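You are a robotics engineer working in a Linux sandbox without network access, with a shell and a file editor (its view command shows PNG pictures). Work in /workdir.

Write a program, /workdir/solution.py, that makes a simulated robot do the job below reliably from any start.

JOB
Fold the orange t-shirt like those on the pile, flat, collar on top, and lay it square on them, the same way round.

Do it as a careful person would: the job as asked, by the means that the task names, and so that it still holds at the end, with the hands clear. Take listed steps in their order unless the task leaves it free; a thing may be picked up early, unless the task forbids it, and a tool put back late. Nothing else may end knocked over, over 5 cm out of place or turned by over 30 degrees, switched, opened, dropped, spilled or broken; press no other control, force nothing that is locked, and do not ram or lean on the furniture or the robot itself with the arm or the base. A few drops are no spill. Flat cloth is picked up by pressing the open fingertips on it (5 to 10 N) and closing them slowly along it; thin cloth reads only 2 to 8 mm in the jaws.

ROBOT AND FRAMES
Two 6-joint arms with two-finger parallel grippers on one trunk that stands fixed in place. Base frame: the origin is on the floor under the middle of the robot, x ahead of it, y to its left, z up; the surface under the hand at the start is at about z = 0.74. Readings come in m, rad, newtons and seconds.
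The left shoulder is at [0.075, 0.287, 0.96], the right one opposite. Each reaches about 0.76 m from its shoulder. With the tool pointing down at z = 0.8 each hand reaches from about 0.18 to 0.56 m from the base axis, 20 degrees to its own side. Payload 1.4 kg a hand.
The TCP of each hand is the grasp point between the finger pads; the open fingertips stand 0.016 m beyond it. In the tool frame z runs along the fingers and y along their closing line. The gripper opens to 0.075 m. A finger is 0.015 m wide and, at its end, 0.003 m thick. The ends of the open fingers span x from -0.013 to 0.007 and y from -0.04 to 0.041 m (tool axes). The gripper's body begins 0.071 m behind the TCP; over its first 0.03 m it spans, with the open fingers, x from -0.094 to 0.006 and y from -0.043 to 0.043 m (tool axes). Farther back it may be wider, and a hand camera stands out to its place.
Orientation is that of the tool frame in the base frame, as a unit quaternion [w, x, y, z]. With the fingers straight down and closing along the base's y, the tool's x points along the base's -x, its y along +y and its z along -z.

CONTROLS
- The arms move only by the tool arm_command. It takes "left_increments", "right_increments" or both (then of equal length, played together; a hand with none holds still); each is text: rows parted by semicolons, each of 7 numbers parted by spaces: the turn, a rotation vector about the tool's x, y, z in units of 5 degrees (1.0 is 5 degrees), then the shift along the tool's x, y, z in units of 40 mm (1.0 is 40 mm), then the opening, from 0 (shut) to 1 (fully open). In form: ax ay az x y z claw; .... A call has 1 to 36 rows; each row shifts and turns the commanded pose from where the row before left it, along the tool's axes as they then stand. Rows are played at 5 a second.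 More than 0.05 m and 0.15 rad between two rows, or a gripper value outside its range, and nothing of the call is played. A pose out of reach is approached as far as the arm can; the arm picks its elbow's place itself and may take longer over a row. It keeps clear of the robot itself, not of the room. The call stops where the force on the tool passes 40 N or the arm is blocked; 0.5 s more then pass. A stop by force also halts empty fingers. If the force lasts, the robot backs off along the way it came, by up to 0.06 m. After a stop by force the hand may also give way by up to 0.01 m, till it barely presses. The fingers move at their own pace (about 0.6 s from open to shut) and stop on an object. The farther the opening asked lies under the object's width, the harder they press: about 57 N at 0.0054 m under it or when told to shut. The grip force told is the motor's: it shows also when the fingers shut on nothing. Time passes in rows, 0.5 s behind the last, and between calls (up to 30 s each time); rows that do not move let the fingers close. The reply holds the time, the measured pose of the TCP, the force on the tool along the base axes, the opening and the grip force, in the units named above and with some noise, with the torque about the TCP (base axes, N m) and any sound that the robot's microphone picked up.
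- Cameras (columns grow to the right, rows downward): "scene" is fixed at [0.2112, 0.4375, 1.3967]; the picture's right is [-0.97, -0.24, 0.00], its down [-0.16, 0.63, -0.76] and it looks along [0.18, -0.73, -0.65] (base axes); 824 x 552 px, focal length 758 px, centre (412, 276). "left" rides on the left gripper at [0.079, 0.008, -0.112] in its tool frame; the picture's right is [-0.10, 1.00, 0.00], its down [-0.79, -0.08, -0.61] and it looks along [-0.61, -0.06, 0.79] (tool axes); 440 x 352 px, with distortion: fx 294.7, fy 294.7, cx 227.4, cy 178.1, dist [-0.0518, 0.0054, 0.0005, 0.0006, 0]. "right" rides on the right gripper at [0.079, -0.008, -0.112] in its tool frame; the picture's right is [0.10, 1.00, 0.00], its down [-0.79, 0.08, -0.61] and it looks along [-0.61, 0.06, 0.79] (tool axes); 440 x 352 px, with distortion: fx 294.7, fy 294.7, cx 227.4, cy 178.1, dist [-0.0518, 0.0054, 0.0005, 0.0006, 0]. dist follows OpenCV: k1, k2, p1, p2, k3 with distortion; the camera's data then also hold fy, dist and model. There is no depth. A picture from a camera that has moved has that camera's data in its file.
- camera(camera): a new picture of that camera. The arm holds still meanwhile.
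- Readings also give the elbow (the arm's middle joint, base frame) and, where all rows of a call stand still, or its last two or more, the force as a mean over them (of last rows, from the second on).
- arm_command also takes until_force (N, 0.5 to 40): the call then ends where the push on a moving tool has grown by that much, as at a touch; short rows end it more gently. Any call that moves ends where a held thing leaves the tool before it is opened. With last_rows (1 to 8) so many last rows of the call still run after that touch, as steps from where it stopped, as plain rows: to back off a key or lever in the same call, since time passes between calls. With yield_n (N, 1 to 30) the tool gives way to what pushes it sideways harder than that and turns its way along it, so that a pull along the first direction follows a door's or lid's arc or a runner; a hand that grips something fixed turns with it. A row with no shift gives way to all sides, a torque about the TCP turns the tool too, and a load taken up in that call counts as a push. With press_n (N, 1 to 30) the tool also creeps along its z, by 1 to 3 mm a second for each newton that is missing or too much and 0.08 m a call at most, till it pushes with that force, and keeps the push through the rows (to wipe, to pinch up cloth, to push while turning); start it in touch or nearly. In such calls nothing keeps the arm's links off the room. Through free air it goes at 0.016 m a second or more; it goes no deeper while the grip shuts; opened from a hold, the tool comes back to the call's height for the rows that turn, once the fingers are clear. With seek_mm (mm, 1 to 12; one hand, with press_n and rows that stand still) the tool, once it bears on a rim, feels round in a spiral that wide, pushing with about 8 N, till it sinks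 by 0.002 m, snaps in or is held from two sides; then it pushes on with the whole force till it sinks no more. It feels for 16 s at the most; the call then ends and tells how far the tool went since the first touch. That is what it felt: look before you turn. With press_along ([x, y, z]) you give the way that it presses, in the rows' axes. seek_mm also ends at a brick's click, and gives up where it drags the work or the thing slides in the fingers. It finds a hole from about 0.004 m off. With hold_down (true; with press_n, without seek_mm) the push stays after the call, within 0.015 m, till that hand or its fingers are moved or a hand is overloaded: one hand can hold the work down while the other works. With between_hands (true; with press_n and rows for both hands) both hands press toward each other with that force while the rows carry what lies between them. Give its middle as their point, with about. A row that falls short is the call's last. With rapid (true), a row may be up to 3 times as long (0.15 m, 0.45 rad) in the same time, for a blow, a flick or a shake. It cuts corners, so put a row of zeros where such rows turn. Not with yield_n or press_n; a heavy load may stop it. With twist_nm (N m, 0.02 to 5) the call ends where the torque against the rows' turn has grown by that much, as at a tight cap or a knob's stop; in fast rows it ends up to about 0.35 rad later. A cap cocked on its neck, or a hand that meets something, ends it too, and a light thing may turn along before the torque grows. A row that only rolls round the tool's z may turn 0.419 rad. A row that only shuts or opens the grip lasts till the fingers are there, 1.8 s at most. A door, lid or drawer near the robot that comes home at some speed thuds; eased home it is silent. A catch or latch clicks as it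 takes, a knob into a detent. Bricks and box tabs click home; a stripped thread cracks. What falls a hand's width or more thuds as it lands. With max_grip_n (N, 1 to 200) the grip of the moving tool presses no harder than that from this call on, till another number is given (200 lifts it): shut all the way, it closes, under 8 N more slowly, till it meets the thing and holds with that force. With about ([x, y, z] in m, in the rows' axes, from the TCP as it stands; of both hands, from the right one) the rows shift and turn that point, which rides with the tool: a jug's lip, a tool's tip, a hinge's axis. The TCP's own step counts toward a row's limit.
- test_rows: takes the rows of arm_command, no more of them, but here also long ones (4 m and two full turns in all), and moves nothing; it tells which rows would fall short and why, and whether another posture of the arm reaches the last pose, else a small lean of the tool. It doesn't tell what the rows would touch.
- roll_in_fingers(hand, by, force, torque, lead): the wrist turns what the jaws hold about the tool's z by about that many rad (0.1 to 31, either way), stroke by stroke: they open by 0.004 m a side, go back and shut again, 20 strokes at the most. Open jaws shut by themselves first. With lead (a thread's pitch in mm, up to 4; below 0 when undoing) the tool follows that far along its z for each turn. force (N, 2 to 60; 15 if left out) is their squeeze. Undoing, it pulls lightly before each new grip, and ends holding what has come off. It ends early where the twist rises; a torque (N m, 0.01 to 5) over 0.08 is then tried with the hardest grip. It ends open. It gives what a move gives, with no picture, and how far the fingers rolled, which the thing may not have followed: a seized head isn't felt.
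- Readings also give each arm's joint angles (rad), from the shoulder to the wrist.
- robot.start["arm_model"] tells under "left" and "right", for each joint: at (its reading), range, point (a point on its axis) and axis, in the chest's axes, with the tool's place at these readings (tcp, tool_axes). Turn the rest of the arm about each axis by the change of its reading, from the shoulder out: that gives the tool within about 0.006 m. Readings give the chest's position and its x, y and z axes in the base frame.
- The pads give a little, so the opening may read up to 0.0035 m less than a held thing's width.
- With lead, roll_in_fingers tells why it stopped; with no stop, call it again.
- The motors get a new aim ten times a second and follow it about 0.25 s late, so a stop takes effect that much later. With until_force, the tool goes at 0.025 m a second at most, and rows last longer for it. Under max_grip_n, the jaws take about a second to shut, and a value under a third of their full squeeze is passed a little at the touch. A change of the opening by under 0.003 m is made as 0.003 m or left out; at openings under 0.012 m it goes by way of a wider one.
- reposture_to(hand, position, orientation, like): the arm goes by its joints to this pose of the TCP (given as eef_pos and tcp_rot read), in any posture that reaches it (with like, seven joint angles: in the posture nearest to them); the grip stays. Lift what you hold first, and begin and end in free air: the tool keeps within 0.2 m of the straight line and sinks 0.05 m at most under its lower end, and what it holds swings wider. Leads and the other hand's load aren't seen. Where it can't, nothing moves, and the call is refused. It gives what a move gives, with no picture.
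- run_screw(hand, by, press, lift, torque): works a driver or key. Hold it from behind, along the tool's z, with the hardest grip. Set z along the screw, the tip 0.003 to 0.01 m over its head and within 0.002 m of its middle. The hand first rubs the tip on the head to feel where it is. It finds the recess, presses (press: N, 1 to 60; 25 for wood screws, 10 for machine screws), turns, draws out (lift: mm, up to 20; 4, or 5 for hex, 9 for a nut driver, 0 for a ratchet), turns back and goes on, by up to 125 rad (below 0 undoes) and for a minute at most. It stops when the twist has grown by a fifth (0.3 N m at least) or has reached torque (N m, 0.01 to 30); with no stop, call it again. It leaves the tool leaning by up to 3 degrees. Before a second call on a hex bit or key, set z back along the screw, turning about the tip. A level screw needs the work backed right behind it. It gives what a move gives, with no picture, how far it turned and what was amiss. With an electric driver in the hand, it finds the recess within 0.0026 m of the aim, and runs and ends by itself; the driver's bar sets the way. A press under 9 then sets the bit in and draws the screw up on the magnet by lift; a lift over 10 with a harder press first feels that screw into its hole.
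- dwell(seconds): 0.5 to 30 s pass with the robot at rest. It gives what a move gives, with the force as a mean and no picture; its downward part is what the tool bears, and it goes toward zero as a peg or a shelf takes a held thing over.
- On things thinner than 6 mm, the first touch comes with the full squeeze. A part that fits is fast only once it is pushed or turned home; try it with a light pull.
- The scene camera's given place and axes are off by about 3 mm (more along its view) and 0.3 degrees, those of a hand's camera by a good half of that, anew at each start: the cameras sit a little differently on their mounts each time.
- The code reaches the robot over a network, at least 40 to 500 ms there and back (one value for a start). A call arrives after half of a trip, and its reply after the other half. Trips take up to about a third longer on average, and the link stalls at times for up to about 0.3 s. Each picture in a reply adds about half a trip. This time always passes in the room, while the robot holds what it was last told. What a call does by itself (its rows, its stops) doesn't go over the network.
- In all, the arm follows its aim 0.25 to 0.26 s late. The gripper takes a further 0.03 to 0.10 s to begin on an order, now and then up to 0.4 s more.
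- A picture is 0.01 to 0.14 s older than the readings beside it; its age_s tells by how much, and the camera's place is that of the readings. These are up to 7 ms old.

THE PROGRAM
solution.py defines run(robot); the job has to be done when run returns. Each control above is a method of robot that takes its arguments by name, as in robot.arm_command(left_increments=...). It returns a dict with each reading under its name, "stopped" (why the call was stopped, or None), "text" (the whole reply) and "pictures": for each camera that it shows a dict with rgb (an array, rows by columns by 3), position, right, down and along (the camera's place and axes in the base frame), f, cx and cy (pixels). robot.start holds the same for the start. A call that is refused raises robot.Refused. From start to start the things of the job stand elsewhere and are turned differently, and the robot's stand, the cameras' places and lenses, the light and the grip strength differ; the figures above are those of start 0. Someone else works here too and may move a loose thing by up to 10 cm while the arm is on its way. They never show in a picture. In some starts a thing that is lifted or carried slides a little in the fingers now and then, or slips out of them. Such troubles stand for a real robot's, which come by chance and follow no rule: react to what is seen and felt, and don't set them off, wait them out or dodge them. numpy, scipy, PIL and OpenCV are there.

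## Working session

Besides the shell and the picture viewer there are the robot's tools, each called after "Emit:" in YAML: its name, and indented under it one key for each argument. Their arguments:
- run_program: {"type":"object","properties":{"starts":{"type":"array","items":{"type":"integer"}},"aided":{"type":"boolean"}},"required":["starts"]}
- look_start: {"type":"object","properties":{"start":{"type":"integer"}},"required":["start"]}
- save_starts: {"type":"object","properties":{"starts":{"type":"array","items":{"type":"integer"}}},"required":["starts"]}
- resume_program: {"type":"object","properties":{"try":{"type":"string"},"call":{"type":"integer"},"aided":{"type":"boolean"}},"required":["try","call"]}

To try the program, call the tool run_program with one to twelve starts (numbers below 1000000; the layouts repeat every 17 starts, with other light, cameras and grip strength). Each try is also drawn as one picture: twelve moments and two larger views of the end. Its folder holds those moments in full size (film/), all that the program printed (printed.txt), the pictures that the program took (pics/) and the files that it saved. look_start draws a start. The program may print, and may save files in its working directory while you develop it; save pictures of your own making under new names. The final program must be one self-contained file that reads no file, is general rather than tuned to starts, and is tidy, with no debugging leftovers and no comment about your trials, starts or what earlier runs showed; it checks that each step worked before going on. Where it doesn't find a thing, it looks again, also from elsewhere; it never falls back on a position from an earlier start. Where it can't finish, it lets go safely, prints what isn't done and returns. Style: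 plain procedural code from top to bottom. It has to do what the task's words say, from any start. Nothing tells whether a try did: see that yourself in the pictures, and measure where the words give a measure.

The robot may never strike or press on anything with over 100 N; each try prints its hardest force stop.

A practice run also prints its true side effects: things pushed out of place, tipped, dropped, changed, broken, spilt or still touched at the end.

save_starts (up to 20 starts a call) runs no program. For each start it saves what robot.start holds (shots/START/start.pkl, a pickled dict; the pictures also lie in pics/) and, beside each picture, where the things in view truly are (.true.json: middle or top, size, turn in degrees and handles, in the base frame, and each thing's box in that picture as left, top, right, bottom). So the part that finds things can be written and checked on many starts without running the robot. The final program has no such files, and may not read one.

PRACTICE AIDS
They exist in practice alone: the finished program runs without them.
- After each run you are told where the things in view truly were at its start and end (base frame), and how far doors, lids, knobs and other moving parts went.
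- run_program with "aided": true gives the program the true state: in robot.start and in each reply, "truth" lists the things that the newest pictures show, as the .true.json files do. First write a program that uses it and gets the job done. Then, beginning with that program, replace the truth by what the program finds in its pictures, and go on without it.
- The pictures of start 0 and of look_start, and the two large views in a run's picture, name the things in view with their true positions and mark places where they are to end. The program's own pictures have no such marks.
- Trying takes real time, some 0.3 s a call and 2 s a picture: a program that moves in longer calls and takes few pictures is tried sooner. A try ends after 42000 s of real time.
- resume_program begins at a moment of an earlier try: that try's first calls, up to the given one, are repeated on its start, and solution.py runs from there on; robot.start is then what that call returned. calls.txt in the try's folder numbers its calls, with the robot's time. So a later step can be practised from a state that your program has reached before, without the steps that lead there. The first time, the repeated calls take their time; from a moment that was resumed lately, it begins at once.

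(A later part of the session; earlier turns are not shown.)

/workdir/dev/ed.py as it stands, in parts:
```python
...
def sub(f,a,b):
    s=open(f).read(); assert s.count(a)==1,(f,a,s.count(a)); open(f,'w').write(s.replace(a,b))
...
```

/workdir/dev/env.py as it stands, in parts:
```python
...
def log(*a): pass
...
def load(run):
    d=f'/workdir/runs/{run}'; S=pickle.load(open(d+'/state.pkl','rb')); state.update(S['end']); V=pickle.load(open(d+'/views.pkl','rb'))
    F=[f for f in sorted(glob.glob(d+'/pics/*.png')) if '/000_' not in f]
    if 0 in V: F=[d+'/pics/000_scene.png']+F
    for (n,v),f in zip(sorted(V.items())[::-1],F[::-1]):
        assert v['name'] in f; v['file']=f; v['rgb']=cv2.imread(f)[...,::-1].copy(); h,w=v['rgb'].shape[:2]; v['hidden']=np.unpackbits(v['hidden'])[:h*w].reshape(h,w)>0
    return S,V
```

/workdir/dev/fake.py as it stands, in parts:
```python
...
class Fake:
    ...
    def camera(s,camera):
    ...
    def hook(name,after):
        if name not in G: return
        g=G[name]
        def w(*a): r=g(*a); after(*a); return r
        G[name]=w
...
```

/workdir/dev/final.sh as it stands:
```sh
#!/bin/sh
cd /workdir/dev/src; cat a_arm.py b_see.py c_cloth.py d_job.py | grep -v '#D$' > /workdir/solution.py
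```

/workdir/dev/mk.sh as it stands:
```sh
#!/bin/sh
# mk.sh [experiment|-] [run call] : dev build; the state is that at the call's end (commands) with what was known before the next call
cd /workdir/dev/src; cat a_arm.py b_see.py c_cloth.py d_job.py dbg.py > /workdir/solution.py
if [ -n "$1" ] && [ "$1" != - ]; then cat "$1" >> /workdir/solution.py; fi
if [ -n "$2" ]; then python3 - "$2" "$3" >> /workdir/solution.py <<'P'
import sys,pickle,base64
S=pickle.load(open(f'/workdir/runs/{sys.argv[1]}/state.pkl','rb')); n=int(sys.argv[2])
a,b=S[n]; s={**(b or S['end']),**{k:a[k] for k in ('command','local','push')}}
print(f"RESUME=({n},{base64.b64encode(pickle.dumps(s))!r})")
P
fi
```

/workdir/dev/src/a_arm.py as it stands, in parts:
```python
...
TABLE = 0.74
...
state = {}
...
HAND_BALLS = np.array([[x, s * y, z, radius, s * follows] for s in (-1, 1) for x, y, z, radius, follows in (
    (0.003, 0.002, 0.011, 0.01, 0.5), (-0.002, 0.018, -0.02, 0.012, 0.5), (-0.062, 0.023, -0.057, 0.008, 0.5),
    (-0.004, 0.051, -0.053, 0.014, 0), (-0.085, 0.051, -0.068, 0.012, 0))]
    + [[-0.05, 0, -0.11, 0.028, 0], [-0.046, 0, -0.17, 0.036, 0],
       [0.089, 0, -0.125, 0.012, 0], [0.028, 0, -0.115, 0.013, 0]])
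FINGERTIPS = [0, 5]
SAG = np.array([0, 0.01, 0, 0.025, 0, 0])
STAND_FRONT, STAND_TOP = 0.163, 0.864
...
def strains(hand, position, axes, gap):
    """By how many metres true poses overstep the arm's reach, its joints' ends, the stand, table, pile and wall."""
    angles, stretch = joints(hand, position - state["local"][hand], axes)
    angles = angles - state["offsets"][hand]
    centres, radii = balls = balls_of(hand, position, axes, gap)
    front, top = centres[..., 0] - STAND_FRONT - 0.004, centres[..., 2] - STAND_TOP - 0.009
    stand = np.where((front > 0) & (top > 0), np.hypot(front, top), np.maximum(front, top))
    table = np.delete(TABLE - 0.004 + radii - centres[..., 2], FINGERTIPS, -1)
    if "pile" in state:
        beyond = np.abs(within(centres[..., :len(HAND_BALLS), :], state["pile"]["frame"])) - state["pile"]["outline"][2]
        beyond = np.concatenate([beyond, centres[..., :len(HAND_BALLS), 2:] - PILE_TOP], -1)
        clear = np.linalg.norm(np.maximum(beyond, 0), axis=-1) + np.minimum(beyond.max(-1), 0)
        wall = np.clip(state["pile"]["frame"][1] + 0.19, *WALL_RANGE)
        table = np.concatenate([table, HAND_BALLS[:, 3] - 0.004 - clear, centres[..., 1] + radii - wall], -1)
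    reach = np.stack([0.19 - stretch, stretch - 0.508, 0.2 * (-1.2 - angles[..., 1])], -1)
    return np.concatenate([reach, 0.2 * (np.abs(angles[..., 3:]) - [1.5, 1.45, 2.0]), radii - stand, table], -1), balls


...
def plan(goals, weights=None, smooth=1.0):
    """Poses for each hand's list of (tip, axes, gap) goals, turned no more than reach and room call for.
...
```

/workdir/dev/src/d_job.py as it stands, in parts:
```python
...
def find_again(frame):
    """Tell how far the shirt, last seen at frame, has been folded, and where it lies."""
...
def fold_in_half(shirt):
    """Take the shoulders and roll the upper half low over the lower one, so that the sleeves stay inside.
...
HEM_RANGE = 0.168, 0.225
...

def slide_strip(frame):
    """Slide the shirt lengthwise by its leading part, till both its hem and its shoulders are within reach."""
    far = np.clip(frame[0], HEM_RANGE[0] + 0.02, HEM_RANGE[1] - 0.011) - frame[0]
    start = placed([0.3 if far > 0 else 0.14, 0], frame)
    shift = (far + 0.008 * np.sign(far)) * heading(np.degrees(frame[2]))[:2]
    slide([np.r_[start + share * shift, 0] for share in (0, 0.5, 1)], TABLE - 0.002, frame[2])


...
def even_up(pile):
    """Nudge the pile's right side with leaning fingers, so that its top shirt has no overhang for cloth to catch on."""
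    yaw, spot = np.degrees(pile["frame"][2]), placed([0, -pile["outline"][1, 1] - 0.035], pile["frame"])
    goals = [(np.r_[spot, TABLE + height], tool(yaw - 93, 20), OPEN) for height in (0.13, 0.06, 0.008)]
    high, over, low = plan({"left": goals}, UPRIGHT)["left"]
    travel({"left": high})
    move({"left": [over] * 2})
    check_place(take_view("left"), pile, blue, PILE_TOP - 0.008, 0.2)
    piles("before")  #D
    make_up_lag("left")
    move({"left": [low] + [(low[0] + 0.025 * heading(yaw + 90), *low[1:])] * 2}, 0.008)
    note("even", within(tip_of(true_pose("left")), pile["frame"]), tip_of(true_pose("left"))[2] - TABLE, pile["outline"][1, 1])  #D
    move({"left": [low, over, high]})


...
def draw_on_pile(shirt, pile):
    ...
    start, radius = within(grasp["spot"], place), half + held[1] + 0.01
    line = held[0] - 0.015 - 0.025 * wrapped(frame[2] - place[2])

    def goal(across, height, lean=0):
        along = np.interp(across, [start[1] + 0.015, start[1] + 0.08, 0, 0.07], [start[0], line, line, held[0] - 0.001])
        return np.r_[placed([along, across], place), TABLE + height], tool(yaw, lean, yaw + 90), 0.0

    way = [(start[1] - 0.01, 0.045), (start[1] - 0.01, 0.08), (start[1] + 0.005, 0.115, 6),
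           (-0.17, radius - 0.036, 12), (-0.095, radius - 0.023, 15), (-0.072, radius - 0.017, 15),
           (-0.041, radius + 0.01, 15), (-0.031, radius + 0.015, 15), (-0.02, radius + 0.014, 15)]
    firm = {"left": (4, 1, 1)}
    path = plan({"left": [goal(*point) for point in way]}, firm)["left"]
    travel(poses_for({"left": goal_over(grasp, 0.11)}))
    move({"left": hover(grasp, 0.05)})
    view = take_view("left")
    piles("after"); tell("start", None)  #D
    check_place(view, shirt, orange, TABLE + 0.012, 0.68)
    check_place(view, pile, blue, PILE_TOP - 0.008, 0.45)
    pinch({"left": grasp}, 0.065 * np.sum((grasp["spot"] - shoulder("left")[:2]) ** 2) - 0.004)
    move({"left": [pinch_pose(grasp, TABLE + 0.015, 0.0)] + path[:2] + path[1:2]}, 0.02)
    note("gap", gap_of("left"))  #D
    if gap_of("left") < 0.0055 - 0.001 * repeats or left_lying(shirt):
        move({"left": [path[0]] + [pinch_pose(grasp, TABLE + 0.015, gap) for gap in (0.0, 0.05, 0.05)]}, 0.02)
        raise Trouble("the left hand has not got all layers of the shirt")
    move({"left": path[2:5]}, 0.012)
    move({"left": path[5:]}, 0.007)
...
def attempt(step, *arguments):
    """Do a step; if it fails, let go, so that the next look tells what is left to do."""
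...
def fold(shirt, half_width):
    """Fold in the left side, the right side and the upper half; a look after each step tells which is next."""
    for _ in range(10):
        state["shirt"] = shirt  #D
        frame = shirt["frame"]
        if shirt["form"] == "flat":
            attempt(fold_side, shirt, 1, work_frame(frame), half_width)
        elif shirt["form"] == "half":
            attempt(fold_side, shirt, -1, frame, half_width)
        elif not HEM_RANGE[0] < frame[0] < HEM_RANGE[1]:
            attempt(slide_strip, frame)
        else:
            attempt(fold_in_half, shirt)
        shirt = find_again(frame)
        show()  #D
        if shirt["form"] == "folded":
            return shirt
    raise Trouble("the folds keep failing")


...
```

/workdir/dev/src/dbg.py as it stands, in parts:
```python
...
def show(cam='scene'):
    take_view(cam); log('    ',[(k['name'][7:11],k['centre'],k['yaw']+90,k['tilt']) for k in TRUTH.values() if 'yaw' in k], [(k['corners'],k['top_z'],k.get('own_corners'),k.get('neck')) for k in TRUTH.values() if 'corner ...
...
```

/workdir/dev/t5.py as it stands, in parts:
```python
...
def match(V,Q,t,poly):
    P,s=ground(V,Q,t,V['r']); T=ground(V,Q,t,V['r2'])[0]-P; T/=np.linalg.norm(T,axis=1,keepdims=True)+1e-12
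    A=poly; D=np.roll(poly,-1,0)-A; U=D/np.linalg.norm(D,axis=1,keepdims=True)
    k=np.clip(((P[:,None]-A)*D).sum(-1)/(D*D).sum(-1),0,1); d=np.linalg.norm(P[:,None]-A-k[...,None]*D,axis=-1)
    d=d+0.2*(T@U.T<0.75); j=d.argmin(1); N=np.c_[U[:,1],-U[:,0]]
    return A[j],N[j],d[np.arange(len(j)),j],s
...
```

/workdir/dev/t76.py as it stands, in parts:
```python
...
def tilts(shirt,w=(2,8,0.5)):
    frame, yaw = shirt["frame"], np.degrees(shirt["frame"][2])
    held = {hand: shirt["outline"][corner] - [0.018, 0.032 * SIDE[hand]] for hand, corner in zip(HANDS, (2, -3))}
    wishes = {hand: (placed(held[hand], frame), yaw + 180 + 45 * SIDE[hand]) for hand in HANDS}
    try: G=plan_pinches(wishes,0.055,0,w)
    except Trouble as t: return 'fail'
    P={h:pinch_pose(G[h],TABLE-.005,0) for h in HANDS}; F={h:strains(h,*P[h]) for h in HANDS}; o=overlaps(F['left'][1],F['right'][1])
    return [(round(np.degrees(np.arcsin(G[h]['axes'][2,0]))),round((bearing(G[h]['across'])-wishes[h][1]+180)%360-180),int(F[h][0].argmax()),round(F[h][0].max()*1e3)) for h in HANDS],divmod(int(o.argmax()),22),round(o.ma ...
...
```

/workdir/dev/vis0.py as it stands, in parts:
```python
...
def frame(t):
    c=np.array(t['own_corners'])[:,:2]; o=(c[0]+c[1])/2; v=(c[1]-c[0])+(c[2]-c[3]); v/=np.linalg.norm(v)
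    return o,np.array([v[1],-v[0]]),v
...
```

```bash
cd /workdir/dev && cat t76.py t77.py src/x82.py src/x80.py src/dbg.py ed.py; ls res; ls ../runs | tail -30
```

```text
from env import *
import env,re
def tilts(shirt,w=(2,8,0.5)):
    frame, yaw = shirt["frame"], np.degrees(shirt["frame"][2])
    held = {hand: shirt["outline"][corner] - [0.018, 0.032 * SIDE[hand]] for hand, corner in zip(HANDS, (2, -3))}
    wishes = {hand: (placed(held[hand], frame), yaw + 180 + 45 * SIDE[hand]) for hand in HANDS}
    try: G=plan_pinches(wishes,0.055,0,w)
    except Trouble as t: return 'fail'
    P={h:pinch_pose(G[h],TABLE-.005,0) for h in HANDS}; F={h:strains(h,*P[h]) for h in HANDS}; o=overlaps(F['left'][1],F['right'][1])
    return [(round(np.degrees(np.arcsin(G[h]['axes'][2,0]))),round((bearing(G[h]['across'])-wishes[h][1]+180)%360-180),int(F[h][0].argmax()),round(F[h][0].max()*1e3)) for h in HANDS],divmod(int(o.argmax()),22),round(o.max()*1e3),[round(np.degrees(np.arcsin(plan_pinches({h:wishes[h]},0.055,0,w)[h]['axes'][2,0]))) for h in HANDS]
if __name__=='__main__':
  for run in sys.argv[1:]:
    d='/workdir/runs/'+run; S=pickle.load(open(d+'/state.pkl','rb')); n=int(re.match(r'\[(\d+)',[l for l in open(d+'/log.txt') if 'fold_in_half' in l][0])[1]); state.update(S[n][0]); state['repeats']=0
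    print(run,state['shirt']['frame']); 
    for r in (0.012,0.02,0.026):
        HAND_BALLS[12,3]=r; print('  ',r,*tilts(state['shirt']))
from env import *
R=[]
for d in [k for a in sys.argv[1:] for k in sorted(glob.glob('/workdir/runs/'+a))]:
    try: L=pickle.load(open(d+'/log.pkl','rb')); S=pickle.load(open(d+'/state.pkl','rb'))
    except Exception: continue
    for i,(n,tag,r,c) in enumerate(L[:-1]):
        if tag.startswith('pinch<fold_in_half') and not L[i+1][1].startswith('pinch<'):
            state.update(S[n][0]); state['reply']=r
            for h in HANDS:
                state['local'][h]=np.zeros(3); p=true_pose(h); t=tip_of(p); cam=p[0]+p[1]@[0.079,0.008*SIDE[h],-0.112]; ax=unit(np.cross(cam-t,UP))
                R.append([int(d.split('/')[-1][:3]),int(d.split('start')[1]),h=='left',np.degrees(np.arcsin(c[h][1][2,0])),np.degrees(np.arcsin(p[1][2,0])),np.degrees(p[1][2,1])*SIDE[h],t[2]*1e3-740,cam[2]*1e3-740,100*ax@r[h+'_torque'],r[h+'_ft_force'][2],r[h+'_finger_gap']*1e4])
R=np.array(R); R=R[np.argsort(R[:,7])]
print('  run     n  left   cmd  tilt  lean  tipz  camz  torq    Fz   gap')
for r in R[:26]: print(*[f'{k:5.1f}' for k in r])
print(R[26:,8].mean(),R[26:,8].std())
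_move=move
def move(paths,step=0.04):
    if len(paths.get('left',()))==9 and len(paths)==2:
        for a,b in ((0,2),(2,5),(5,9)):
            _move({h:p[a:b] for h,p in paths.items()},step); v=take_view('left'); p=true_pose('left')
            print('tip',tip_of(p),'lean',np.degrees(p[1][2,1]).round(1),'tilt',np.degrees(np.arcsin(p[1][2,0])).round(1),'cam',camera_pose(v)[0],state['reply']['left_ft_force'],state['reply']['left_torque'],gap_of('left'))
        take_view('right'); 1/0
    _move(paths,step)
def job(): fold_in_half(state['shirt'])
def job():

    draw_on_pile(state['shirt'],state['pile']); s=find_folded_shirt(state['pile']['seen at']); tell('end',None); print('seen',offset_from(s['frame'],state['pile']['frame']),s['outline'][2]*2,'before',state['shirt']['outline'][2]*2)
_run2=run
def run(robot):
    global RESUME
    RESUME=min(STATES,key=lambda r:np.linalg.norm(pickle.loads(base64.b64decode(r[1]))['command']['left'][0]-robot.start['left_eef_pos'])); _run2(robot)


import time, pickle, copy, base64
np.set_printoptions(precision=3, suppress=True, linewidth=170)
LOG=[]; SNAP={}; T0=time.time(); TXT=[]; TRUTH={}
def log(*a): TXT.append(' '.join(str(k) for k in a))
def note(*a):
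    log('##',*a)
    if a[0] in ('EXC','!!','off'): print(f"[{state['robot'].n}]",*a)
def snap(): return copy.deepcopy({k:v for k,v in state.items() if k not in('robot','reply')})
class Spy:
    def __init__(s,robot,n=0): s.r=robot; s.start=robot.start; s.Refused=robot.Refused; s.n=n
    def __getattr__(s,name):
        def call(**k):
            import sys
            SNAP[s.n]=(SNAP.get(s.n,(snap(),))[0],snap())
            r=getattr(s.r,name)(**k); s.n+=1; SNAP[s.n]=(snap(),None)
            f=sys._getframe(1); tags=[]
            while f and len(tags)<4 and f.f_code.co_name not in ('run','_run'): tags.append(f.f_code.co_name); f=f.f_back
            tag='<'.join(t for t in tags if t not in ('move','take_view','job'))
            LOG.append((s.n,tag,{k:v for k,v in r.items() if k!='pictures'},state['command'].copy())); TRUTH.update({t['name']:t for t in r.get('truth',[])})
            if name=='arm_command':
                for h in HANDS:
                    if h+'_increments' in k:
                        c=state['command'][h]; p=np.array(r[h+'_eef_pos']); w,x,y,z=r[h+'_tcp_rot']; R=Rotation.from_quat([x,y,z,w]).as_matrix()
                        log(f"[{s.n}] {tag} t={r['t']:.1f} w={time.time()-T0:.0f} n={k[h+'_increments'].count(';')+1} {h[0]} tip={tip_of((p,R,r[h+'_finger_gap'])).round(3)} err={((p-c[0])*1000).round()} F={np.round(r[h+'_ft_force'])} gap={r[h+'_finger_gap']} gf={r[h+'_finger_force']:.0f}")
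                extra=[l for l in r['text'].split('\n') if not l.startswith(('left_','right_','chest','t:','left j','right j','stops so far'))]
                if extra: note('!!',extra)
            else: log(f"[{s.n}] {tag} {name} {k} w={time.time()-T0:.0f}")
            return r
        return call
VIEWS={}
_make_view=make_view
def make_view(name,picture):
    v=_make_view(name,picture); VIEWS[state['robot'].n]=v; return v
def dump():
    pickle.dump(LOG,open('log.pkl','wb')); SNAP['end']=snap(); pickle.dump(SNAP,open('state.pkl','wb')); open('log.txt','w').write('\n'.join(TXT)+'\n')
    pickle.dump({n:{k:x for k,x in v.items() if k!='rgb'}|{'hidden':np.packbits(v['hidden'])} for n,v in VIEWS.items()},open('views.pkl','wb'))
RESUME=None; _run=run
def after(): pass
def job(): lay_on_pile(state['shirt'],state['table'])
def run(robot):
    spy=Spy(robot,RESUME[0] if RESUME else 0)
    try:
        if RESUME:
            begin(spy); state.update(pickle.loads(base64.b64decode(RESUME[1]))); job()
        else: _run(spy)
        after()
    except Exception as e:
        import traceback; note('EXC',repr(e),[f'{f.name}:{f.lineno}' for f in traceback.extract_tb(e.__traceback__)[1:]])
        if type(robot).__name__=='Fake': raise
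    finally: dump()
def show(cam='scene'):
    take_view(cam); log('    ',[(k['name'][7:11],k['centre'],k['yaw']+90,k['tilt']) for k in TRUTH.values() if 'yaw' in k], [(k['corners'],k['top_z'],k.get('own_corners'),k.get('neck')) for k in TRUTH.values() if 'corners' in k])
def inspect(frame,hand='left',z=0.79,dirs=(0,60,120,180,270)):
    mount = orthonormal(np.array([[-0.1 * SIDE[hand], 1, 0], [-0.79, -0.08 * SIDE[hand], -0.61],[-0.61, -0.06 * SIDE[hand], 0.79]]).T)
    for d in dirs:
        dd,el,r,roll=(a.ravel() for a in np.meshgrid(np.radians(d+np.degrees(frame[2])+np.arange(-30,31,10)),np.radians(np.arange(15,56,5)),[0.24,0.28,0.32],np.radians(np.arange(0,360,15))))
        off=np.c_[np.cos(dd)*np.cos(el),np.sin(dd)*np.cos(el),np.sin(el)]; cam=np.r_[frame[:2],z]+r[:,None]*off; along=-off
        down=unit(-UP+along*along[:,2:]); down=down*np.cos(roll)[:,None]+np.cross(along,down)*np.sin(roll)[:,None]
        axes=np.stack([np.cross(down,along),down,along],-1)@mount.T; places=cam-axes@np.array([0.079,0.008*SIDE[hand],-0.112])
        f,b=strains(hand,places,axes,OPEN); ang=joints(hand,places,axes)[0]
        good=(f<-0.004).all(1)&(np.abs(ang[:,3:])<[1.42,1.4,1.93]).all(1)&(places[:,0]>0.2)&((b[0][...,2]-b[1]).min(1)>0.84)&((b[0][...,1]+b[1]).max(1)<max(0.62,frame[1]+0.2))
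        if not good.any(): log('no inspect',d); continue
        k=np.where(good,-el-0.5*np.abs(wrapped(dd-np.radians(d)-frame[2]))-0.1*np.abs(wrapped(roll)),-99).argmax()
        p,R,g=aim_of(hand)
        travel({hand:(np.r_[frame[:2]-[0.05,0],1.0],tool(0,20),OPEN)}); travel({hand:(places[k],axes[k],OPEN)}); take_view(hand)
B0={}
def tell(label,cam='left'):
    cam and take_view(cam); b=[k for k in TRUTH.values() if 'blue' in k['name']]; o=[k for k in TRUTH.values() if 'corners' in k]
    if not b or not o: return
    b,o=b[0],o[0]; b0=B0.setdefault('b',b); fr=np.r_[b0['centre'][:2],np.radians(b0['yaw']+90),1]; f=lambda p:(within(p,fr)*1000).round().astype(int).tolist()
    C=[f(c)+[round((c[2]-0.74)*1000)] for c in o['corners']]; m=np.mean(C,0); C.sort(key=lambda c:np.arctan2(c[1]-m[1],c[0]-m[0]))
    t=f"{label} blue {f(b['centre'])} {b['yaw']-b0['yaw']:.0f} {C} sep {np.linalg.norm(np.subtract(*o['own_corners'][:2]))*1e3:.0f} top {o['top_z']}"; print(t if label=='end' else f"{label} {o['top_z']}" if label=='top' else t[:t.index('[[')]+t[t.index('sep'):t.index('top')],end='\n' if label=='end' else '; '); log('TELL',t)
def piles(label):
    b=[k for k in TRUTH.values() if 'blue' in k['name']]; g=[k for k in TRUTH.values() if 'grey' in k['name']]
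    if not b or not g: return
    b,g=b[0],g[0]; b0=B0.setdefault('p',b); fr=np.r_[b0['centre'][:2],np.radians(b0['yaw']+90),1]; f=lambda p:(within(p,fr)*1000).round().astype(int).tolist()
    print(label,'blue',f(b['centre']),round(b['yaw']-b0['yaw']),'grey',f(g['centre']),round(g['yaw']-b0['yaw']),end='; ')
A,B,C,D,G=('/workdir/dev/src/'+k for k in('a_arm.py','b_see.py','c_cloth.py','d_job.py','dbg.py'))
def sub(f,a,b):
    s=open(f).read(); assert s.count(a)==1,(f,a,s.count(a)); open(f,'w').write(s.replace(a,b))
def between(f,a,b,new):
    s=open(f).read(); i=s.index(a); j=s.index(b,i) if b else len(s); open(f,'w').write(s[:i]+new+s[j:])
179.py
181.py
182.py
183.py
186.py
193.py
194.py
195.py
112_start191
112_start192
112_start193
112_start194
112_start195
113_start182
114_start179
115_start181
116_start183
117_start195
118_start194
119_start193
120_start195
121_start194
122_start183
123_start183
124_start195
125_start196
125_start197
125_start198
125_start199
125_start200
125_start201
125_start202
125_start204
125_start206
125_start209
125_start211
125_start212
126_start212
```

```bash
cd /workdir/dev && cat env.py && python3 t77.py '09[13]_*' '11*' '125*' '086*' | head -30 && cat > t78.py <<'E'
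from t76 import *
import env
_s=env.strains
LIM=[0.0]
def strains2(hand,position,axes,gap):
    f,b=_s(hand,position,axes,gap)
    cam=position[...,2]+axes[...,2,:]@np.array([0.079,0,-0.112])
    return np.concatenate([f,(TABLE+LIM[0]-cam)[...,None]],-1),b
g=plan.__globals__; g['strains']=strains2
for a in sys.argv[1:]:
  for d in sorted(glob.glob('/workdir/runs/'+a)):
    try: S=pickle.load(open(d+'/state.pkl','rb')); n=int(re.match(r'\[(\d+)',[l for l in open(d+'/log.txt') if 'fold_in_half' in l][0])[1])
    except Exception: continue
    state.update(S[n][0]); state['repeats']=0
    print(d.split('/')[-1],int(d.split('start')[1])%17,state['shirt']['frame'],end=' ')
    for r in (-0.02,0.03,0.035):
        LIM[0]=r; t=tilts(state['shirt']); print('|',t if t=='fail' else ([k[:2] for k in t[0]],max(k[3] for k in t[0]),t[2]),end=' ')
    print()
E
python3 t78.py '125*' '112*' 086_start108
```

```text
import sys,pickle,numpy as np
def note(*a): print(*a)
def log(*a): pass
def show(*a): pass
for f in ('a_arm','b_see','c_cloth','d_job'): exec(open(f'/workdir/dev/src/{f}.py').read())
np.set_printoptions(precision=3,suppress=True,linewidth=170)
state.update(offsets={h:SAG.copy() for h in HANDS},local={h:np.zeros(3) for h in HANDS},push={h:np.zeros(3) for h in HANDS})
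import glob
def load(run):
    d=f'/workdir/runs/{run}'; S=pickle.load(open(d+'/state.pkl','rb')); state.update(S['end']); V=pickle.load(open(d+'/views.pkl','rb'))
    F=[f for f in sorted(glob.glob(d+'/pics/*.png')) if '/000_' not in f]
    if 0 in V: F=[d+'/pics/000_scene.png']+F
    for (n,v),f in zip(sorted(V.items())[::-1],F[::-1]):
        assert v['name'] in f; v['file']=f; v['rgb']=cv2.imread(f)[...,::-1].copy(); h,w=v['rgb'].shape[:2]; v['hidden']=np.unpackbits(v['hidden'])[:h*w].reshape(h,w)>0
    return S,V
  run     n  left   cmd  tilt  lean  tipz  camz  torq    Fz   gap
125.0 212.0   1.0 -51.5 -53.9   4.3  -1.8  15.5 -10.0   3.3   0.0
 86.0 108.0   1.0 -53.8 -55.7   2.3   2.9  15.7  -2.3   2.2  20.0
125.0 212.0   1.0 -51.1 -53.2   2.1  -0.8  18.4  -6.8   3.4   0.0
125.0 212.0   1.0 -51.1 -52.2   1.4  -2.8  19.0   0.5   2.7   0.0
125.0 212.0   1.0 -50.3 -52.1   0.1  -1.5  20.4  -1.4   3.9   0.0
125.0 212.0   1.0 -50.1 -51.7   2.0  -2.0  21.1  -0.6   3.2   0.0
125.0 212.0   1.0 -48.6 -50.5   3.2  -3.4  22.6  -4.8   5.3   0.0
125.0 200.0   1.0 -49.6 -51.9   1.7   3.3  25.7  -3.6   2.3  30.0
112.0 183.0   1.0 -47.6 -50.3   2.0  -0.2  26.6  -7.9   3.1  29.0
112.0 191.0   0.0 -49.7 -50.6   2.2   1.4  27.3  -0.8   3.4  36.0
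125.0 212.0   1.0 -46.3 -47.7   3.0  -4.1  28.9   4.0   8.5   0.0
125.0 197.0   1.0 -44.4 -49.1   2.1   0.2  29.9  -1.6   2.8  37.0
112.0 185.0   1.0 -50.4 -50.4   1.3   3.8  30.2  -1.0   2.2  30.0
112.0 194.0   0.0 -46.0 -48.8   2.4   1.1  31.5   2.5   3.5  34.0
125.0 200.0   0.0 -44.3 -48.2   2.5  -0.4  31.6  -2.9   3.8  27.0
112.0 191.0   1.0 -46.0 -48.3   2.3   0.1  31.7  -1.6   3.2  29.0
112.0 183.0   0.0 -44.5 -48.4   2.2   1.6  33.1  -4.3   4.0  29.0
125.0 202.0   1.0 -47.7 -48.8   2.2   2.9  33.2  -4.0   4.7  32.0
125.0 206.0   1.0 -44.4 -47.3   2.4   0.1  34.3  -7.3   4.6  32.0
112.0 181.0   1.0 -43.2 -47.5   1.7   0.9  34.5  -2.4   3.8  31.0
112.0 185.0   0.0 -45.6 -47.1   0.8   0.5  34.9   0.4   3.1  38.0
112.0 193.0   1.0 -44.4 -46.8   2.6   0.2  35.8   2.7   5.4  30.0
125.0 209.0   1.0 -41.7 -45.7   2.6  -2.2  36.0  -5.3   6.4  17.0
125.0 211.0   0.0 -44.2 -47.3   2.4   1.9  36.2  -0.8   4.4  30.0
112.0 195.0   1.0 -45.5 -48.3   2.3   4.7  36.4  -2.1   3.2  28.0
112.0 189.0   1.0 -43.0 -45.9   2.1  -0.3  37.3  -1.0   6.4  32.0
-2.999471355030176 2.9516167569981295
125_start196 9 [ 0.182  0.014 -0.056  0.994] | ([(-39, 0), (-34, 1)], -19, 0) | ([(-39, 0), (-34, 1)], -19, 0) | ([(-39, 0), (-34, 1)], -19, 0) 
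125_start197 10 [ 0.222  0.002 -0.025  0.988] | ([(-46, 1), (-42, -1)], -16, -21) | ([(-46, 1), (-42, -1)], -16, -21) | ([(-45, 2), (-42, -1)], -15, -19) 
125_start198 11 [ 0.205 -0.001 -0.034  0.991] | ([(-43, 1), (-38, -1)], -15, -10) | ([(-43, 1), (-38, -1)], -15, -10) | ([(-43, 1), (-38, -1)], -15, -10) 
125_start199 12 [ 0.198  0.003 -0.046  0.991] | ([(-41, 1), (-36, 0)], -12, -8) | ([(-41, 1), (-36, 0)], -12, -8) | ([(-41, 1), (-36, 0)], -12, -8) 
125_start200 13 [ 0.225 -0.004 -0.029  0.997] | ([(-49, 1), (-44, -1)], -16, -8) | ([(-47, 4), (-44, -1)], -13, -2) | ([(-46, 7), (-45, 0)], -12, 1) 
125_start201 14 [ 0.197 -0.001 -0.016  0.997] | ([(-39, 1), (-37, -1)], -17, -11) | ([(-39, 1), (-37, -1)], -17, -11) | ([(-39, 1), (-37, -1)], -17, -11) 
125_start202 15 [ 0.216  0.003 -0.023  0.997] | ([(-45, 1), (-42, -1)], -17, -17) | ([(-45, 1), (-42, -1)], -17, -17) | ([(-44, 2), (-42, -1)], -16, -15) 
125_start204 0 [ 0.194 -0.001 -0.022  0.999] | ([(-40, 1), (-37, -1)], -17, -4) | ([(-40, 1), (-37, -1)], -17, -4) | ([(-40, 1), (-37, -1)], -17, -4) 
125_start206 2 [ 0.169  0.003 -0.051  0.994] | ([(-43, -1), (-29, -1)], -17, 0) | ([(-43, -1), (-29, -1)], -17, 0) | ([(-43, -1), (-29, -1)], -17, 0) 
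125_start209 5 [ 0.181 -0.001 -0.027  0.998] | ([(-41, -1), (-34, 0)], -18, 0) | ([(-41, -1), (-34, 0)], -18, 0) | ([(-41, -1), (-34, 0)], -18, 0) 
125_start211 7 [ 0.179 -0.024  0.067  0.997] | ([(-32, 0), (-44, 1)], -16, 0) | ([(-32, 0), (-44, 1)], -16, 0) | ([(-32, 0), (-43, 1)], -16, 0) 
125_start212 8 [ 0.179  0.026 -0.143  0.996] | ([(-50, -1), (-28, -2)], -14, 0) | ([(-47, -4), (-28, -4)], -13, 2) | ([(-45, -4), (-27, -6)], -12, 2) 
112_start179 9 [ 0.18   0.002 -0.036  0.999] | ([(-38, 0), (-35, 1)], -19, 0) | ([(-38, 0), (-35, 1)], -19, 0) | ([(-38, 0), (-35, 1)], -19, 0) 
112_start181 11 [ 0.21  -0.001 -0.032  0.993] | ([(-44, 1), (-39, -1)], -17, -14) | ([(-44, 1), (-39, -1)], -17, -14) | ([(-44, 1), (-39, -1)], -17, -13) 
112_start182 12 [ 0.197  0.    -0.02   0.996] | ([(-40, 1), (-37, -1)], -16, -5) | ([(-40, 1), (-37, -1)], -16, -5) | ([(-40, 1), (-37, -1)], -16, -5) 
112_start183 13 [ 0.223 -0.003 -0.009  0.994] | ([(-47, 1), (-45, -1)], -16, -14) | ([(-46, 1), (-45, -1)], -15, -13) | ([(-45, 4), (-44, -2)], -14, -8) 
112_start185 15 [ 0.219 -0.    -0.021  0.996] | ([(-48, 1), (-44, -1)], -16, -2) | ([(-47, 2), (-44, 0)], -15, 0) | ([(-46, 4), (-45, 2)], -13, 2) 
112_start186 16 [ 0.199  0.001 -0.029  0.991] | ([(-40, 1), (-37, -1)], -17, -4) | ([(-40, 1), (-37, -1)], -17, -4) | ([(-40, 1), (-37, -1)], -17, -4) 
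112_start189 2 [ 0.174 -0.002 -0.043  0.996] | ([(-42, -1), (-31, 0)], -18, 0) | ([(-42, -1), (-31, 0)], -18, 0) | ([(-42, -1), (-31, 0)], -18, 0) 
112_start191 4 [ 0.221  0.018 -0.004  0.997] | ([(-45, 1), (-47, -1)], -15, -14) | ([(-45, 1), (-47, -2)], -14, -12) | ([(-44, 2), (-45, -5)], -12, -6) 
112_start192 5 [ 0.183  0.006 -0.031  0.998] | ([(-37, 0), (-38, 1)], -19, 0) | ([(-37, 0), (-38, 1)], -19, 0) | ([(-37, 0), (-38, 1)], -19, 0) 
112_start193 6 [ 0.209 -0.003 -0.01   0.992] | ([(-43, 1), (-41, -1)], -16, -4) | ([(-43, 1), (-41, -1)], -16, -4) | ([(-43, 1), (-41, -1)], -16, -4) 
112_start194 7 [ 0.184 -0.029  0.072  0.998] | ([(-34, 0), (-45, 1)], -16, 0) | ([(-34, 0), (-45, 1)], -16, 0) | ([(-34, 0), (-44, 2)], -17, 1) 
112_start195 8 [ 0.185  0.023 -0.111  0.995] | ([(-45, -1), (-30, -1)], -16, 0) | ([(-45, -1), (-30, -1)], -16, 0) | ([(-44, -2), (-30, -1)], -16, 0) 
086_start108 6 [ 0.204 -0.006  0.009  0.987] | ([(-52, -1), (-41, -1)], -10, 0) | ([(-47, -4), (-47, 3)], -23, 2) | ([(-45, -7), (-45, 4)], -19, 3) 
```

```bash
cd /workdir/dev && for d in ../runs/125* ../runs/112*; do echo -n "$(basename $d) "; grep "   pinch" $d/log.txt | awk '{printf "%s:%s ", substr($2,1,1), $NF}'; echo; done; cat fake.py | head -60
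```

```text
125_start196 l:-10.0 r:1.0 r:-3.0 l:13.0 l:-39.0 r:-34.0 l:-12.0 
125_start197 l:-31.0 r:0.0 r:-16.0 l:3.0 l:-46.0 r:-42.0 l:-0.0 
125_start198 l:-20.0 r:4.0 r:-9.0 l:8.0 l:-43.0 r:-38.0 l:0.0 
125_start199 l:-11.0 r:3.0 r:-7.0 l:8.0 l:-41.0 r:-36.0 l:0.0 
125_start200 l:-43.0 r:-0.0 r:-18.0 l:9.0 l:-49.0 r:-44.0 l:0.0 
125_start201 l:-6.0 r:9.0 r:-8.0 l:7.0 l:-39.0 r:-37.0 l:-0.0 
125_start202 l:-14.0 r:3.0 r:-12.0 l:4.0 l:-45.0 r:-42.0 l:-7.0 
125_start204 l:-11.0 r:4.0 r:-7.0 l:3.0 l:-40.0 r:-37.0 l:-0.0 
125_start206 l:-3.0 r:9.0 r:-1.0 l:13.0 l:-43.0 r:-29.0 l:-0.0 
125_start209 l:-4.0 r:11.0 r:-5.0 l:7.0 l:-41.0 r:-34.0 l:0.0 
125_start211 l:-2.0 r:10.0 r:-11.0 l:14.0 l:-32.0 r:-44.0 l:-0.0 
125_start212 l:-13.0 r:10.0 r:-0.0 l:20.0 l:-50.0 r:-28.0 l:-51.0 r:-29.0 l:-49.0 r:-32.0 l:-49.0 r:-35.0 l:-47.0 r:-39.0 l:-50.0 r:-40.0 l:-47.0 r:-42.0 l:-45.0 r:-43.0 
112_start179 l:-9.0 r:2.0 r:-3.0 l:14.0 l:-38.0 r:-35.0 l:-9.0 
112_start181 l:-20.0 r:4.0 r:-10.0 l:6.0 l:-44.0 r:-39.0 l:0.0 
112_start182 l:-11.0 r:2.0 r:-6.0 l:6.0 l:-40.0 r:-37.0 l:-0.0 
112_start183 l:-42.0 r:-0.0 r:-18.0 l:10.0 l:-47.0 r:-45.0 l:0.0 l:0.0 
112_start185 l:-15.0 r:4.0 r:-13.0 l:3.0 l:-48.0 r:-44.0 l:-9.0 
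112_start186 l:-12.0 r:8.0 r:-7.0 l:4.0 l:-40.0 r:-37.0 l:-0.0 
112_start189 l:-4.0 r:8.0 r:-2.0 l:13.0 l:-42.0 r:-31.0 l:0.0 
112_start191 l:-16.0 r:1.0 l:-16.0 r:1.0 r:-17.0 l:4.0 l:-45.0 r:-47.0 l:0.0 
112_start192 l:-5.0 r:12.0 r:-4.0 l:8.0 l:-37.0 r:-38.0 l:-0.0 
112_start193 l:-19.0 r:7.0 r:-11.0 l:3.0 l:-43.0 r:-41.0 l:0.0 l:0.0 
112_start194 l:-3.0 r:9.0 r:-12.0 l:17.0 l:-34.0 r:-45.0 l:-0.0 l:0.0 
112_start195 l:-14.0 r:8.0 r:-1.0 l:17.0 l:-45.0 r:-30.0 l:-0.0 l:0.0 
# dry run: a stand-in robot that follows commands exactly and draws ideal results, to catch crashes, bad rows and collisions
import sys,os,pickle,numpy as np,cv2
from scipy.spatial.transform import Rotation as Rot
sys.path.insert(0,'/workdir/dev'); from vis0 import truths,project,frame
def RR(q): return Rot.from_quat([*q[1:],q[0]]).as_matrix()
PILES={0:(.383,.349,-5),1:(.422,.395,-4),2:(.388,.411,29),3:(.501,.345,-6),4:(.45,.527,3),5:(.362,.375,0),6:(.526,.375,-25),7:(.435,.427,1),8:(.303,.45,14),9:(.503,.432,22),10:(.535,.381,-18),11:(.399,.404,21),12:(.442,.472,-1),13:(.427,.36,-27),14:(.461,.351,-9),15:(.515,.451,18),16:(.356,.334,-8)}
class Fake:
    Refused=RuntimeError; fake=1
    def __init__(s,i,G):
        s.G=G; s.start=pickle.load(open(f'/workdir/shots/{i}/start.pkl','rb')); s.T=truths(i); s.c={}; s.start['truth']=[]; s.r=dict(s.start); s.r['text']='t: 0'; s.r['pictures']={}
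        o,u,v=frame(s.T['orange t-shirt']); s.frame=np.r_[o[:2],np.arctan2(u[1],u[0]),1]; s.form='flat'; s.z=0; p=PILES[i]; s.pile=np.array([p[0],p[1],np.radians(p[2]),1]); s.worst={}
        s.pose={h:(np.array(s.r[h+'_eef_pos']),RR(s.r[h+'_tcp_rot']),0.075) for h in ('left','right')}
    def arm_command(s,**k):
        r=dict(s.r); r['stopped']=None; G=s.G
        rows={h:k[h+'_increments'].split(';') for h in ('left','right') if h+'_increments' in k}; n=len(next(iter(rows.values()))); assert n<=36 and all(len(v)==n for v in rows.values())
        for j in range(n):
            for h in rows:
                a=np.array(rows[h][j].split(),float); assert np.linalg.norm(a[:3])*np.radians(5)<0.1501 and np.linalg.norm(a[3:6])*0.04<0.0501 and 0<=a[6]<=1,(h,a)
                p,R,_=s.pose[h]; s.pose[h]=(p+R@a[3:6]*0.04,R@Rot.from_rotvec(np.radians(a[:3]*5)).as_matrix(),a[6]*0.075)
            keep=G['state']['local'],G['state']['offsets']; G['state']['local']={h:np.zeros(3) for h in s.pose}; G['state']['offsets']={h:np.zeros(6) for h in s.pose}
            F={h:G['strains'](h,*s.pose[h]) for h in s.pose}; G['state']['local'],G['state']['offsets']=keep
            for key,val in (('arms',G['overlaps'](F['left'][1],F['right'][1]).max()),*[(f'r{q}',max(F[h][0][q] for h in F)) for q in range(6)],('stand',max(F[h][0][6:28].max() for h in F)),('wall',(F['left'][1][0][:,1]+F['left'][1][1]).max()-0.68)):
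                if val>s.worst.get(key,(-9,))[0]: s.worst[key]=(round(float(val),3),G['state']['robot'].n+1 if hasattr(G['state']['robot'],'n') else 0)
        for h in rows:
            p,R,g=s.pose[h]; low=G['tip_of']((p,R,g))[2]; p=p+[0,0,max(0,0.743-low)]; q=Rot.from_matrix(R).as_quat(); r[h+'_eef_pos']=list(p); r[h+'_tcp_rot']=[q[3],*q[:3]]; r[h+'_finger_gap']=max(0.007,g)
        r['t']+=0.2*n+0.7; s.r=r; return r
    def camera(s,camera):
        p=dict(s.start['pictures'][camera]); G=s.G
        if camera!='scene':
            P0,R0,P1,R1=np.array(s.start[camera+'_eef_pos']),RR(s.start[camera+'_tcp_rot']),np.array(s.r[camera+'_eef_pos']),RR(s.r[camera+'_tcp_rot']); Q=R1@R0.T
            p['position']=P1+Q@(p['position']-P0)
            for k in ('right','down','along'): p[k]=Q@p[k]
        im=np.full(p['rgb'].shape,140,'u1'); f,sp,z=G['FORMS'][s.form]; a=np.linspace(0,6.28,12)
        for O,fr,z,c in ((G['folded_outline'](np.array([-.008,-.003,.015])),s.pile,0.773,(70,100,150)),(np.c_[np.cos(a),np.sin(a)]*.028-[.052,0],s.pile,0.78,(60,60,60)),(f(np.zeros(len(sp))),s.frame,z+s.z,(220,120,60)))+(((np.c_[np.cos(a),np.sin(a)]*.028-[.052,0],s.frame,0.76+s.z,(60,60,60)),) if s.form=='folded' else ()):
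            O=np.vstack([np.linspace(a,b,20) for a,b in zip(O,np.roll(O,-1,0))]); W=np.c_[G['placed'](O,fr),np.full(len(O),z)]
            ok=(W-p['position'])@p['along']>0.45*np.linalg.norm(W-p['position'],axis=1)
            if ok.sum()>2: cv2.fillPoly(im,[np.clip(project(p,W[ok]),-5000,5000).astype('i4')],c)
        p['rgb']=im; return {'pictures':{camera:p}}
def dry(i,quiet):
    G={'__name__':'sol'}
    if quiet: G['print']=lambda *a: (print(*a) if 'EXC' in str(a) or 'ot done' in str(a) or 'rying' in str(a) else None)
    exec(compile(open('/workdir/solution.py').read(),'solution.py','exec'),G); f=Fake(i,G); G['SAG'][:]=0
    if 'left_lying' in G: G['left_lying']=(lambda g:lambda s:g(s) and False)(G['left_lying'])
    def hook(name,after):
        if name not in G: return
        g=G[name]
        def w(*a): r=g(*a); after(*a); return r
        G[name]=w
    def side(shirt,side,*a): f.form='half' if side>0 else 'strip'; f.frame=np.r_[f.frame[:3],1]-[0.008,0,0,0]
    def half(shirt): f.form='folded'; f.frame=np.r_[G['placed']([0.12,0],f.frame),f.frame[2]+np.pi,1]
    def slid(a,b,*c): f.frame=b+(b-a)*[0,0,0,0]+([0.02,0,0.1,0] if abs(G['wrapped'](b[2]-a[2]))>1 else 0)
    def on(*a): f.frame=f.pile+[0,-0.005,0,0]; f.z=0.041
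    hook('slide_strip',lambda fr:setattr(f,'frame',np.r_[np.clip(f.frame[0],0.18,0.214),f.frame[1:]])); hook('fold_side',side); hook('fold_in_half',half); hook('slide_folded',slid); hook('draw_on_pile',on); hook('nudge',lambda *a:setattr(f,'frame',f.pile.copy()))
    g=G['work_frame']
    fs=G['fold_side']
    def fs2(shirt,side,goal,*a): fs(shirt,side,goal,*a); f.frame=np.r_[goal[:3],1]-[0.008,0,0,0]
    G['fold_side']=fs2
    os.chdir('/tmp')
    try: G['run'](f)
    except Exception:
```

```bash
cd /workdir/dev && cat > /tmp/e.py <<'E'
from ed import *
sub(A,"""    table = np.delete(TABLE - 0.004 + radii - centres[..., 2], FINGERTIPS, -1)
""","""    table = np.delete(TABLE - 0.004 + radii - centres[..., 2], FINGERTIPS, -1)
    table = np.concatenate([table, TABLE + CAMERA_ROOM - centres[..., [CAMERA_BALL], 2]], -1)
""")
sub(A,"FINGERTIPS = [0, 5]\n","FINGERTIPS, CAMERA_BALL, CAMERA_ROOM = [0, 5], 12, 0.04\n")
sub(D,"""           (-0.17, radius - 0.036, 12), (-0.095, radius - 0.023, 15), (-0.072, radius - 0.017, 15),
           (-0.041, radius + 0.01, 15), (-0.031, radius + 0.015, 15), (-0.02, radius + 0.014, 15)]
""","""           (-0.17, radius - 0.036, 12), (-0.097, radius - 0.023, 15), (-0.079, radius - 0.015, 15),
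           (-0.061, radius + 0.01, 15), (-0.052, radius + 0.021, 15), (-0.037, radius + 0.021, 15),
           (-0.02, radius + 0.014, 15)]
""")
sub(D,"PILE_TOP - 0.008, 0.2)","PILE_TOP - 0.008, 0.45)")
E
PYTHONPATH=. python3 /tmp/e.py; cat > t79.py <<'E'
from t76 import *
g=plan.__globals__
for a in sys.argv[1:]:
  for d in sorted(glob.glob('/workdir/runs/'+a)):
    try: S=pickle.load(open(d+'/state.pkl','rb')); n=int(re.match(r'\[(\d+)',[l for l in open(d+'/log.txt') if 'fold_in_half' in l][0])[1])
    except Exception: continue
    state.update(S[n][0]); state['repeats']=0
    print(d.split('/')[-1],int(d.split('start')[1])%17,np.degrees(state['offsets']['left'][3]).round(1),end=' ')
    for r in (0.036,0.04,0.045):
        g['CAMERA_ROOM']=r; t=tilts(state['shirt']); print('|',t if t=='fail' else ([k[:2] for k in t[0]],max(k[3] for k in t[0]),t[2]),end=' ')
    print()
E
python3 t79.py 125_start212 086_start108 125_start200 112_start185 112_start191 112_start183 125_start211 125_start197
```

```text
125_start212 8 0.8 | ([(-47, -3), (-28, -4)], -1, 2) | ([(-46, -4), (-28, -5)], 0, 2) | ([(-44, -4), (-27, -7)], 0, 3) 
086_start108 6 1.5 | ([(-45, -5), (-47, 4)], 0, 3) | ([(-44, -7), (-45, 6)], 0, 4) | fail 
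125_start200 13 0.3 | ([(-46, 7), (-45, 0)], 2, 0) | ([(-45, 9), (-45, 1)], 3, 1) | fail 
112_start185 15 2.7 | ([(-46, 3), (-45, 1)], 1, 0) | ([(-45, 5), (-46, 2)], 2, 1) | ([(-44, 8), (-45, 3)], 4, 4) 
112_start191 4 0.9 | ([(-45, 1), (-47, -2)], -1, -12) | ([(-45, 2), (-46, -4)], 1, -8) | ([(-43, 3), (-44, -6)], 2, -1) 
112_start183 13 0.3 | ([(-46, 2), (-45, -1)], -1, -11) | ([(-45, 4), (-44, -2)], 1, -7) | ([(-44, 7), (-43, -4)], 2, 0) 
125_start211 7 2.0 | ([(-32, 0), (-44, 1)], -8, 0) | ([(-32, 0), (-44, 1)], -4, 0) | ([(-33, 0), (-43, 2)], -1, 1) 
125_start197 10 -1.5 | ([(-45, 1), (-42, -1)], -3, -21) | ([(-45, 2), (-42, -1)], -1, -19) | ([(-44, 5), (-42, -1)], 1, -15) 
```

```bash
cd /workdir/dev && cat > /tmp/e.py <<'E'
from ed import *
sub(A,"""    table = np.concatenate([table, TABLE + CAMERA_ROOM - centres[..., [CAMERA_BALL], 2]], -1)
""","""    camera = position + axes @ HAND_BALLS[CAMERA_BALL, :3]
    table = np.concatenate([table, 0.4 * (TABLE + CAMERA_ROOM - camera[..., 2:])], -1)
""")
E
PYTHONPATH=. python3 /tmp/e.py; python3 t79.py 125_start212 086_start108 125_start200 112_start185 112_start191 112_start183 125_start211 125_start197
```

```text
125_start212 8 0.8 | ([(-46, -4), (-28, -5)], 1, 2) | ([(-45, -4), (-27, -6)], 1, 3) | ([(-44, -3), (-27, -8)], 2, 3) 
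086_start108 6 1.5 | ([(-46, -5), (-46, 3)], 1, 3) | ([(-45, -7), (-45, 4)], 1, 4) | ([(-44, -8), (-43, 4)], 3, 5) 
125_start200 13 0.3 | ([(-47, 5), (-44, -1)], 2, -1) | ([(-47, 6), (-44, -1)], 3, 0) | fail 
112_start185 15 2.7 | ([(-46, 2), (-44, 0)], 1, 0) | ([(-46, 3), (-44, 1)], 2, 1) | fail 
112_start191 4 0.9 | ([(-45, 2), (-46, -3)], 1, -9) | ([(-44, 2), (-45, -4)], 2, -6) | ([(-43, 4), (-45, -6)], 3, -2) 
112_start183 13 0.3 | ([(-46, 3), (-44, -1)], 0, -10) | ([(-45, 4), (-44, -2)], 1, -7) | ([(-44, 5), (-43, -4)], 3, -2) 
125_start211 7 2.0 | ([(-32, 0), (-43, 1)], -2, 0) | ([(-32, 0), (-43, 2)], -1, 0) | ([(-40, -1), (-38, 1)], -2, 0) 
125_start197 10 -1.5 | ([(-45, 2), (-42, -1)], 0, -20) | ([(-44, 3), (-42, -1)], 1, -18) | ([(-44, 5), (-42, -2)], 2, -15) 
```

```bash
cd /workdir/dev && cat > /tmp/e.py <<'E'
from ed import *
sub(A,"[0, 5], 12, 0.04\n","[0, 5], 12, 0.036\n")
sub(D,"""def slide_strip(frame):""","""def slide_strip(frame, farthest):""")
sub(D,"HEM_RANGE[0] + 0.02, HEM_RANGE[1] - 0.011) - frame[0]","HEM_RANGE[0] + 0.02, farthest - 0.011) - frame[0]")
sub(D,"""        frame = shirt["frame"]
        if shirt["form"] == "flat":""","""        frame, farthest = shirt["frame"], HEM_RANGE[1] - 0.02 * (state["repeats"] > 1)
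        if shirt["form"] == "flat":""")
sub(D,"""        elif not HEM_RANGE[0] < frame[0] < HEM_RANGE[1]:
            attempt(slide_strip, frame)""","""        elif not HEM_RANGE[0] < frame[0] < farthest:
            attempt(slide_strip, frame, farthest)""")
sub('fake.py',"hook('slide_strip',lambda fr:","hook('slide_strip',lambda fr,far:")
E
PYTHONPATH=. python3 /tmp/e.py; ./final.sh; python3 fake.py 2>&1 | tail -20
cat > src/x83.py <<'E'
def job():
    fold_in_half(state['shirt']); s=find_again(state['shirt']['frame']); print(s['form'],s['frame'],s['outline'][2]*2); show()
    print([l for l in TXT if 'pinch' in l and ('tilt' in l or 'gf=5' in l or 'gf=6' in l)])
E
./mk.sh x83.py 125_start212 60; grep -n -m3 fold_in_half ../runs/125_start212/log.txt
```

```text
0 folded t=241 {}
1 folded t=236 {}
2 folded t=235 {}
3 folded t=237 {'r1': (0.004, 0)}
4 folded t=255 {'r1': (0.005, 0)}
5 folded t=243 {}
6 folded t=236 {'r5': (0.009, 0)}
7 folded t=232 {}
8 folded t=234 {}
9 folded t=247 {}
10 folded t=255 {'r1': (0.004, 0)}
11 folded t=237 {}
12 folded t=234 {}
13 folded t=237 {'r1': (0.004, 0), 'r5': (0.011, 0)}
14 folded t=236 {}
15 folded t=242 {'r1': (0.004, 0)}
16 folded t=236 {}
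99:[61] travel<fold_in_half<attempt t=114.7 w=1069 n=14 l tip=[0.659 0.034 0.818] err=[-1.  3. -0.] F=[-6.  2.  1.] gap=0.055 gf=0
100:[61] travel<fold_in_half<attempt t=114.7 w=1069 n=14 r tip=[ 0.618 -0.117  0.806] err=[-2. -2.  1.] F=[-5. -2.  0.] gap=0.0548 gf=0
101:[62] fold_in_half<attempt<fold t=115.6 w=1070 n=2 l tip=[0.659 0.033 0.781] err=[-1.  2.  1.] F=[-2.  0.  1.] gap=0.055 gf=0
```

Emit:
resume_program:
  try: "125_start212"
  call: 60
  aided: true

```text
start 212: the program ran to its end; ended at 120 s after 7 calls; force stops 0; side effects: work tee is still touched; picture: runs/127_start212/film.png
truly, at the start (base frame, m): orange t-shirt middle [0.452, -0.016, 0.742], its own corners (two of the hem, then the upper outer ends) [[0.175, -0.171, 0.742], [0.212, 0.192, 0.742], [0.606, 0.244, 0.742], [0.55, -0.302, 0.742]], the middle of its top edge [0.675, -0.039, 0.742], 100% lying open; folded blue t-shirt middle [0.303, 0.45, 0.771], turned -76.0 degrees; folded grey t-shirt middle [0.306, 0.457, 0.75], turned -77.0 degrees
truly, at the end (base frame, m): orange t-shirt middle [0.447, -0.029, 0.748], its own corners (two of the hem, then the upper outer ends) [[0.194, -0.002, 0.763], [0.199, -0.009, 0.748], [0.53, -0.096, 0.752], [0.581, 0.034, 0.766]], the middle of its top edge [0.663, -0.05, 0.742], 42% lying open
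[67] EXC Trouble('the left hand has no hold of the shirt') ['job:1296', 'fold_in_half:944', 'pinch:717', 'check_hold:723']
```

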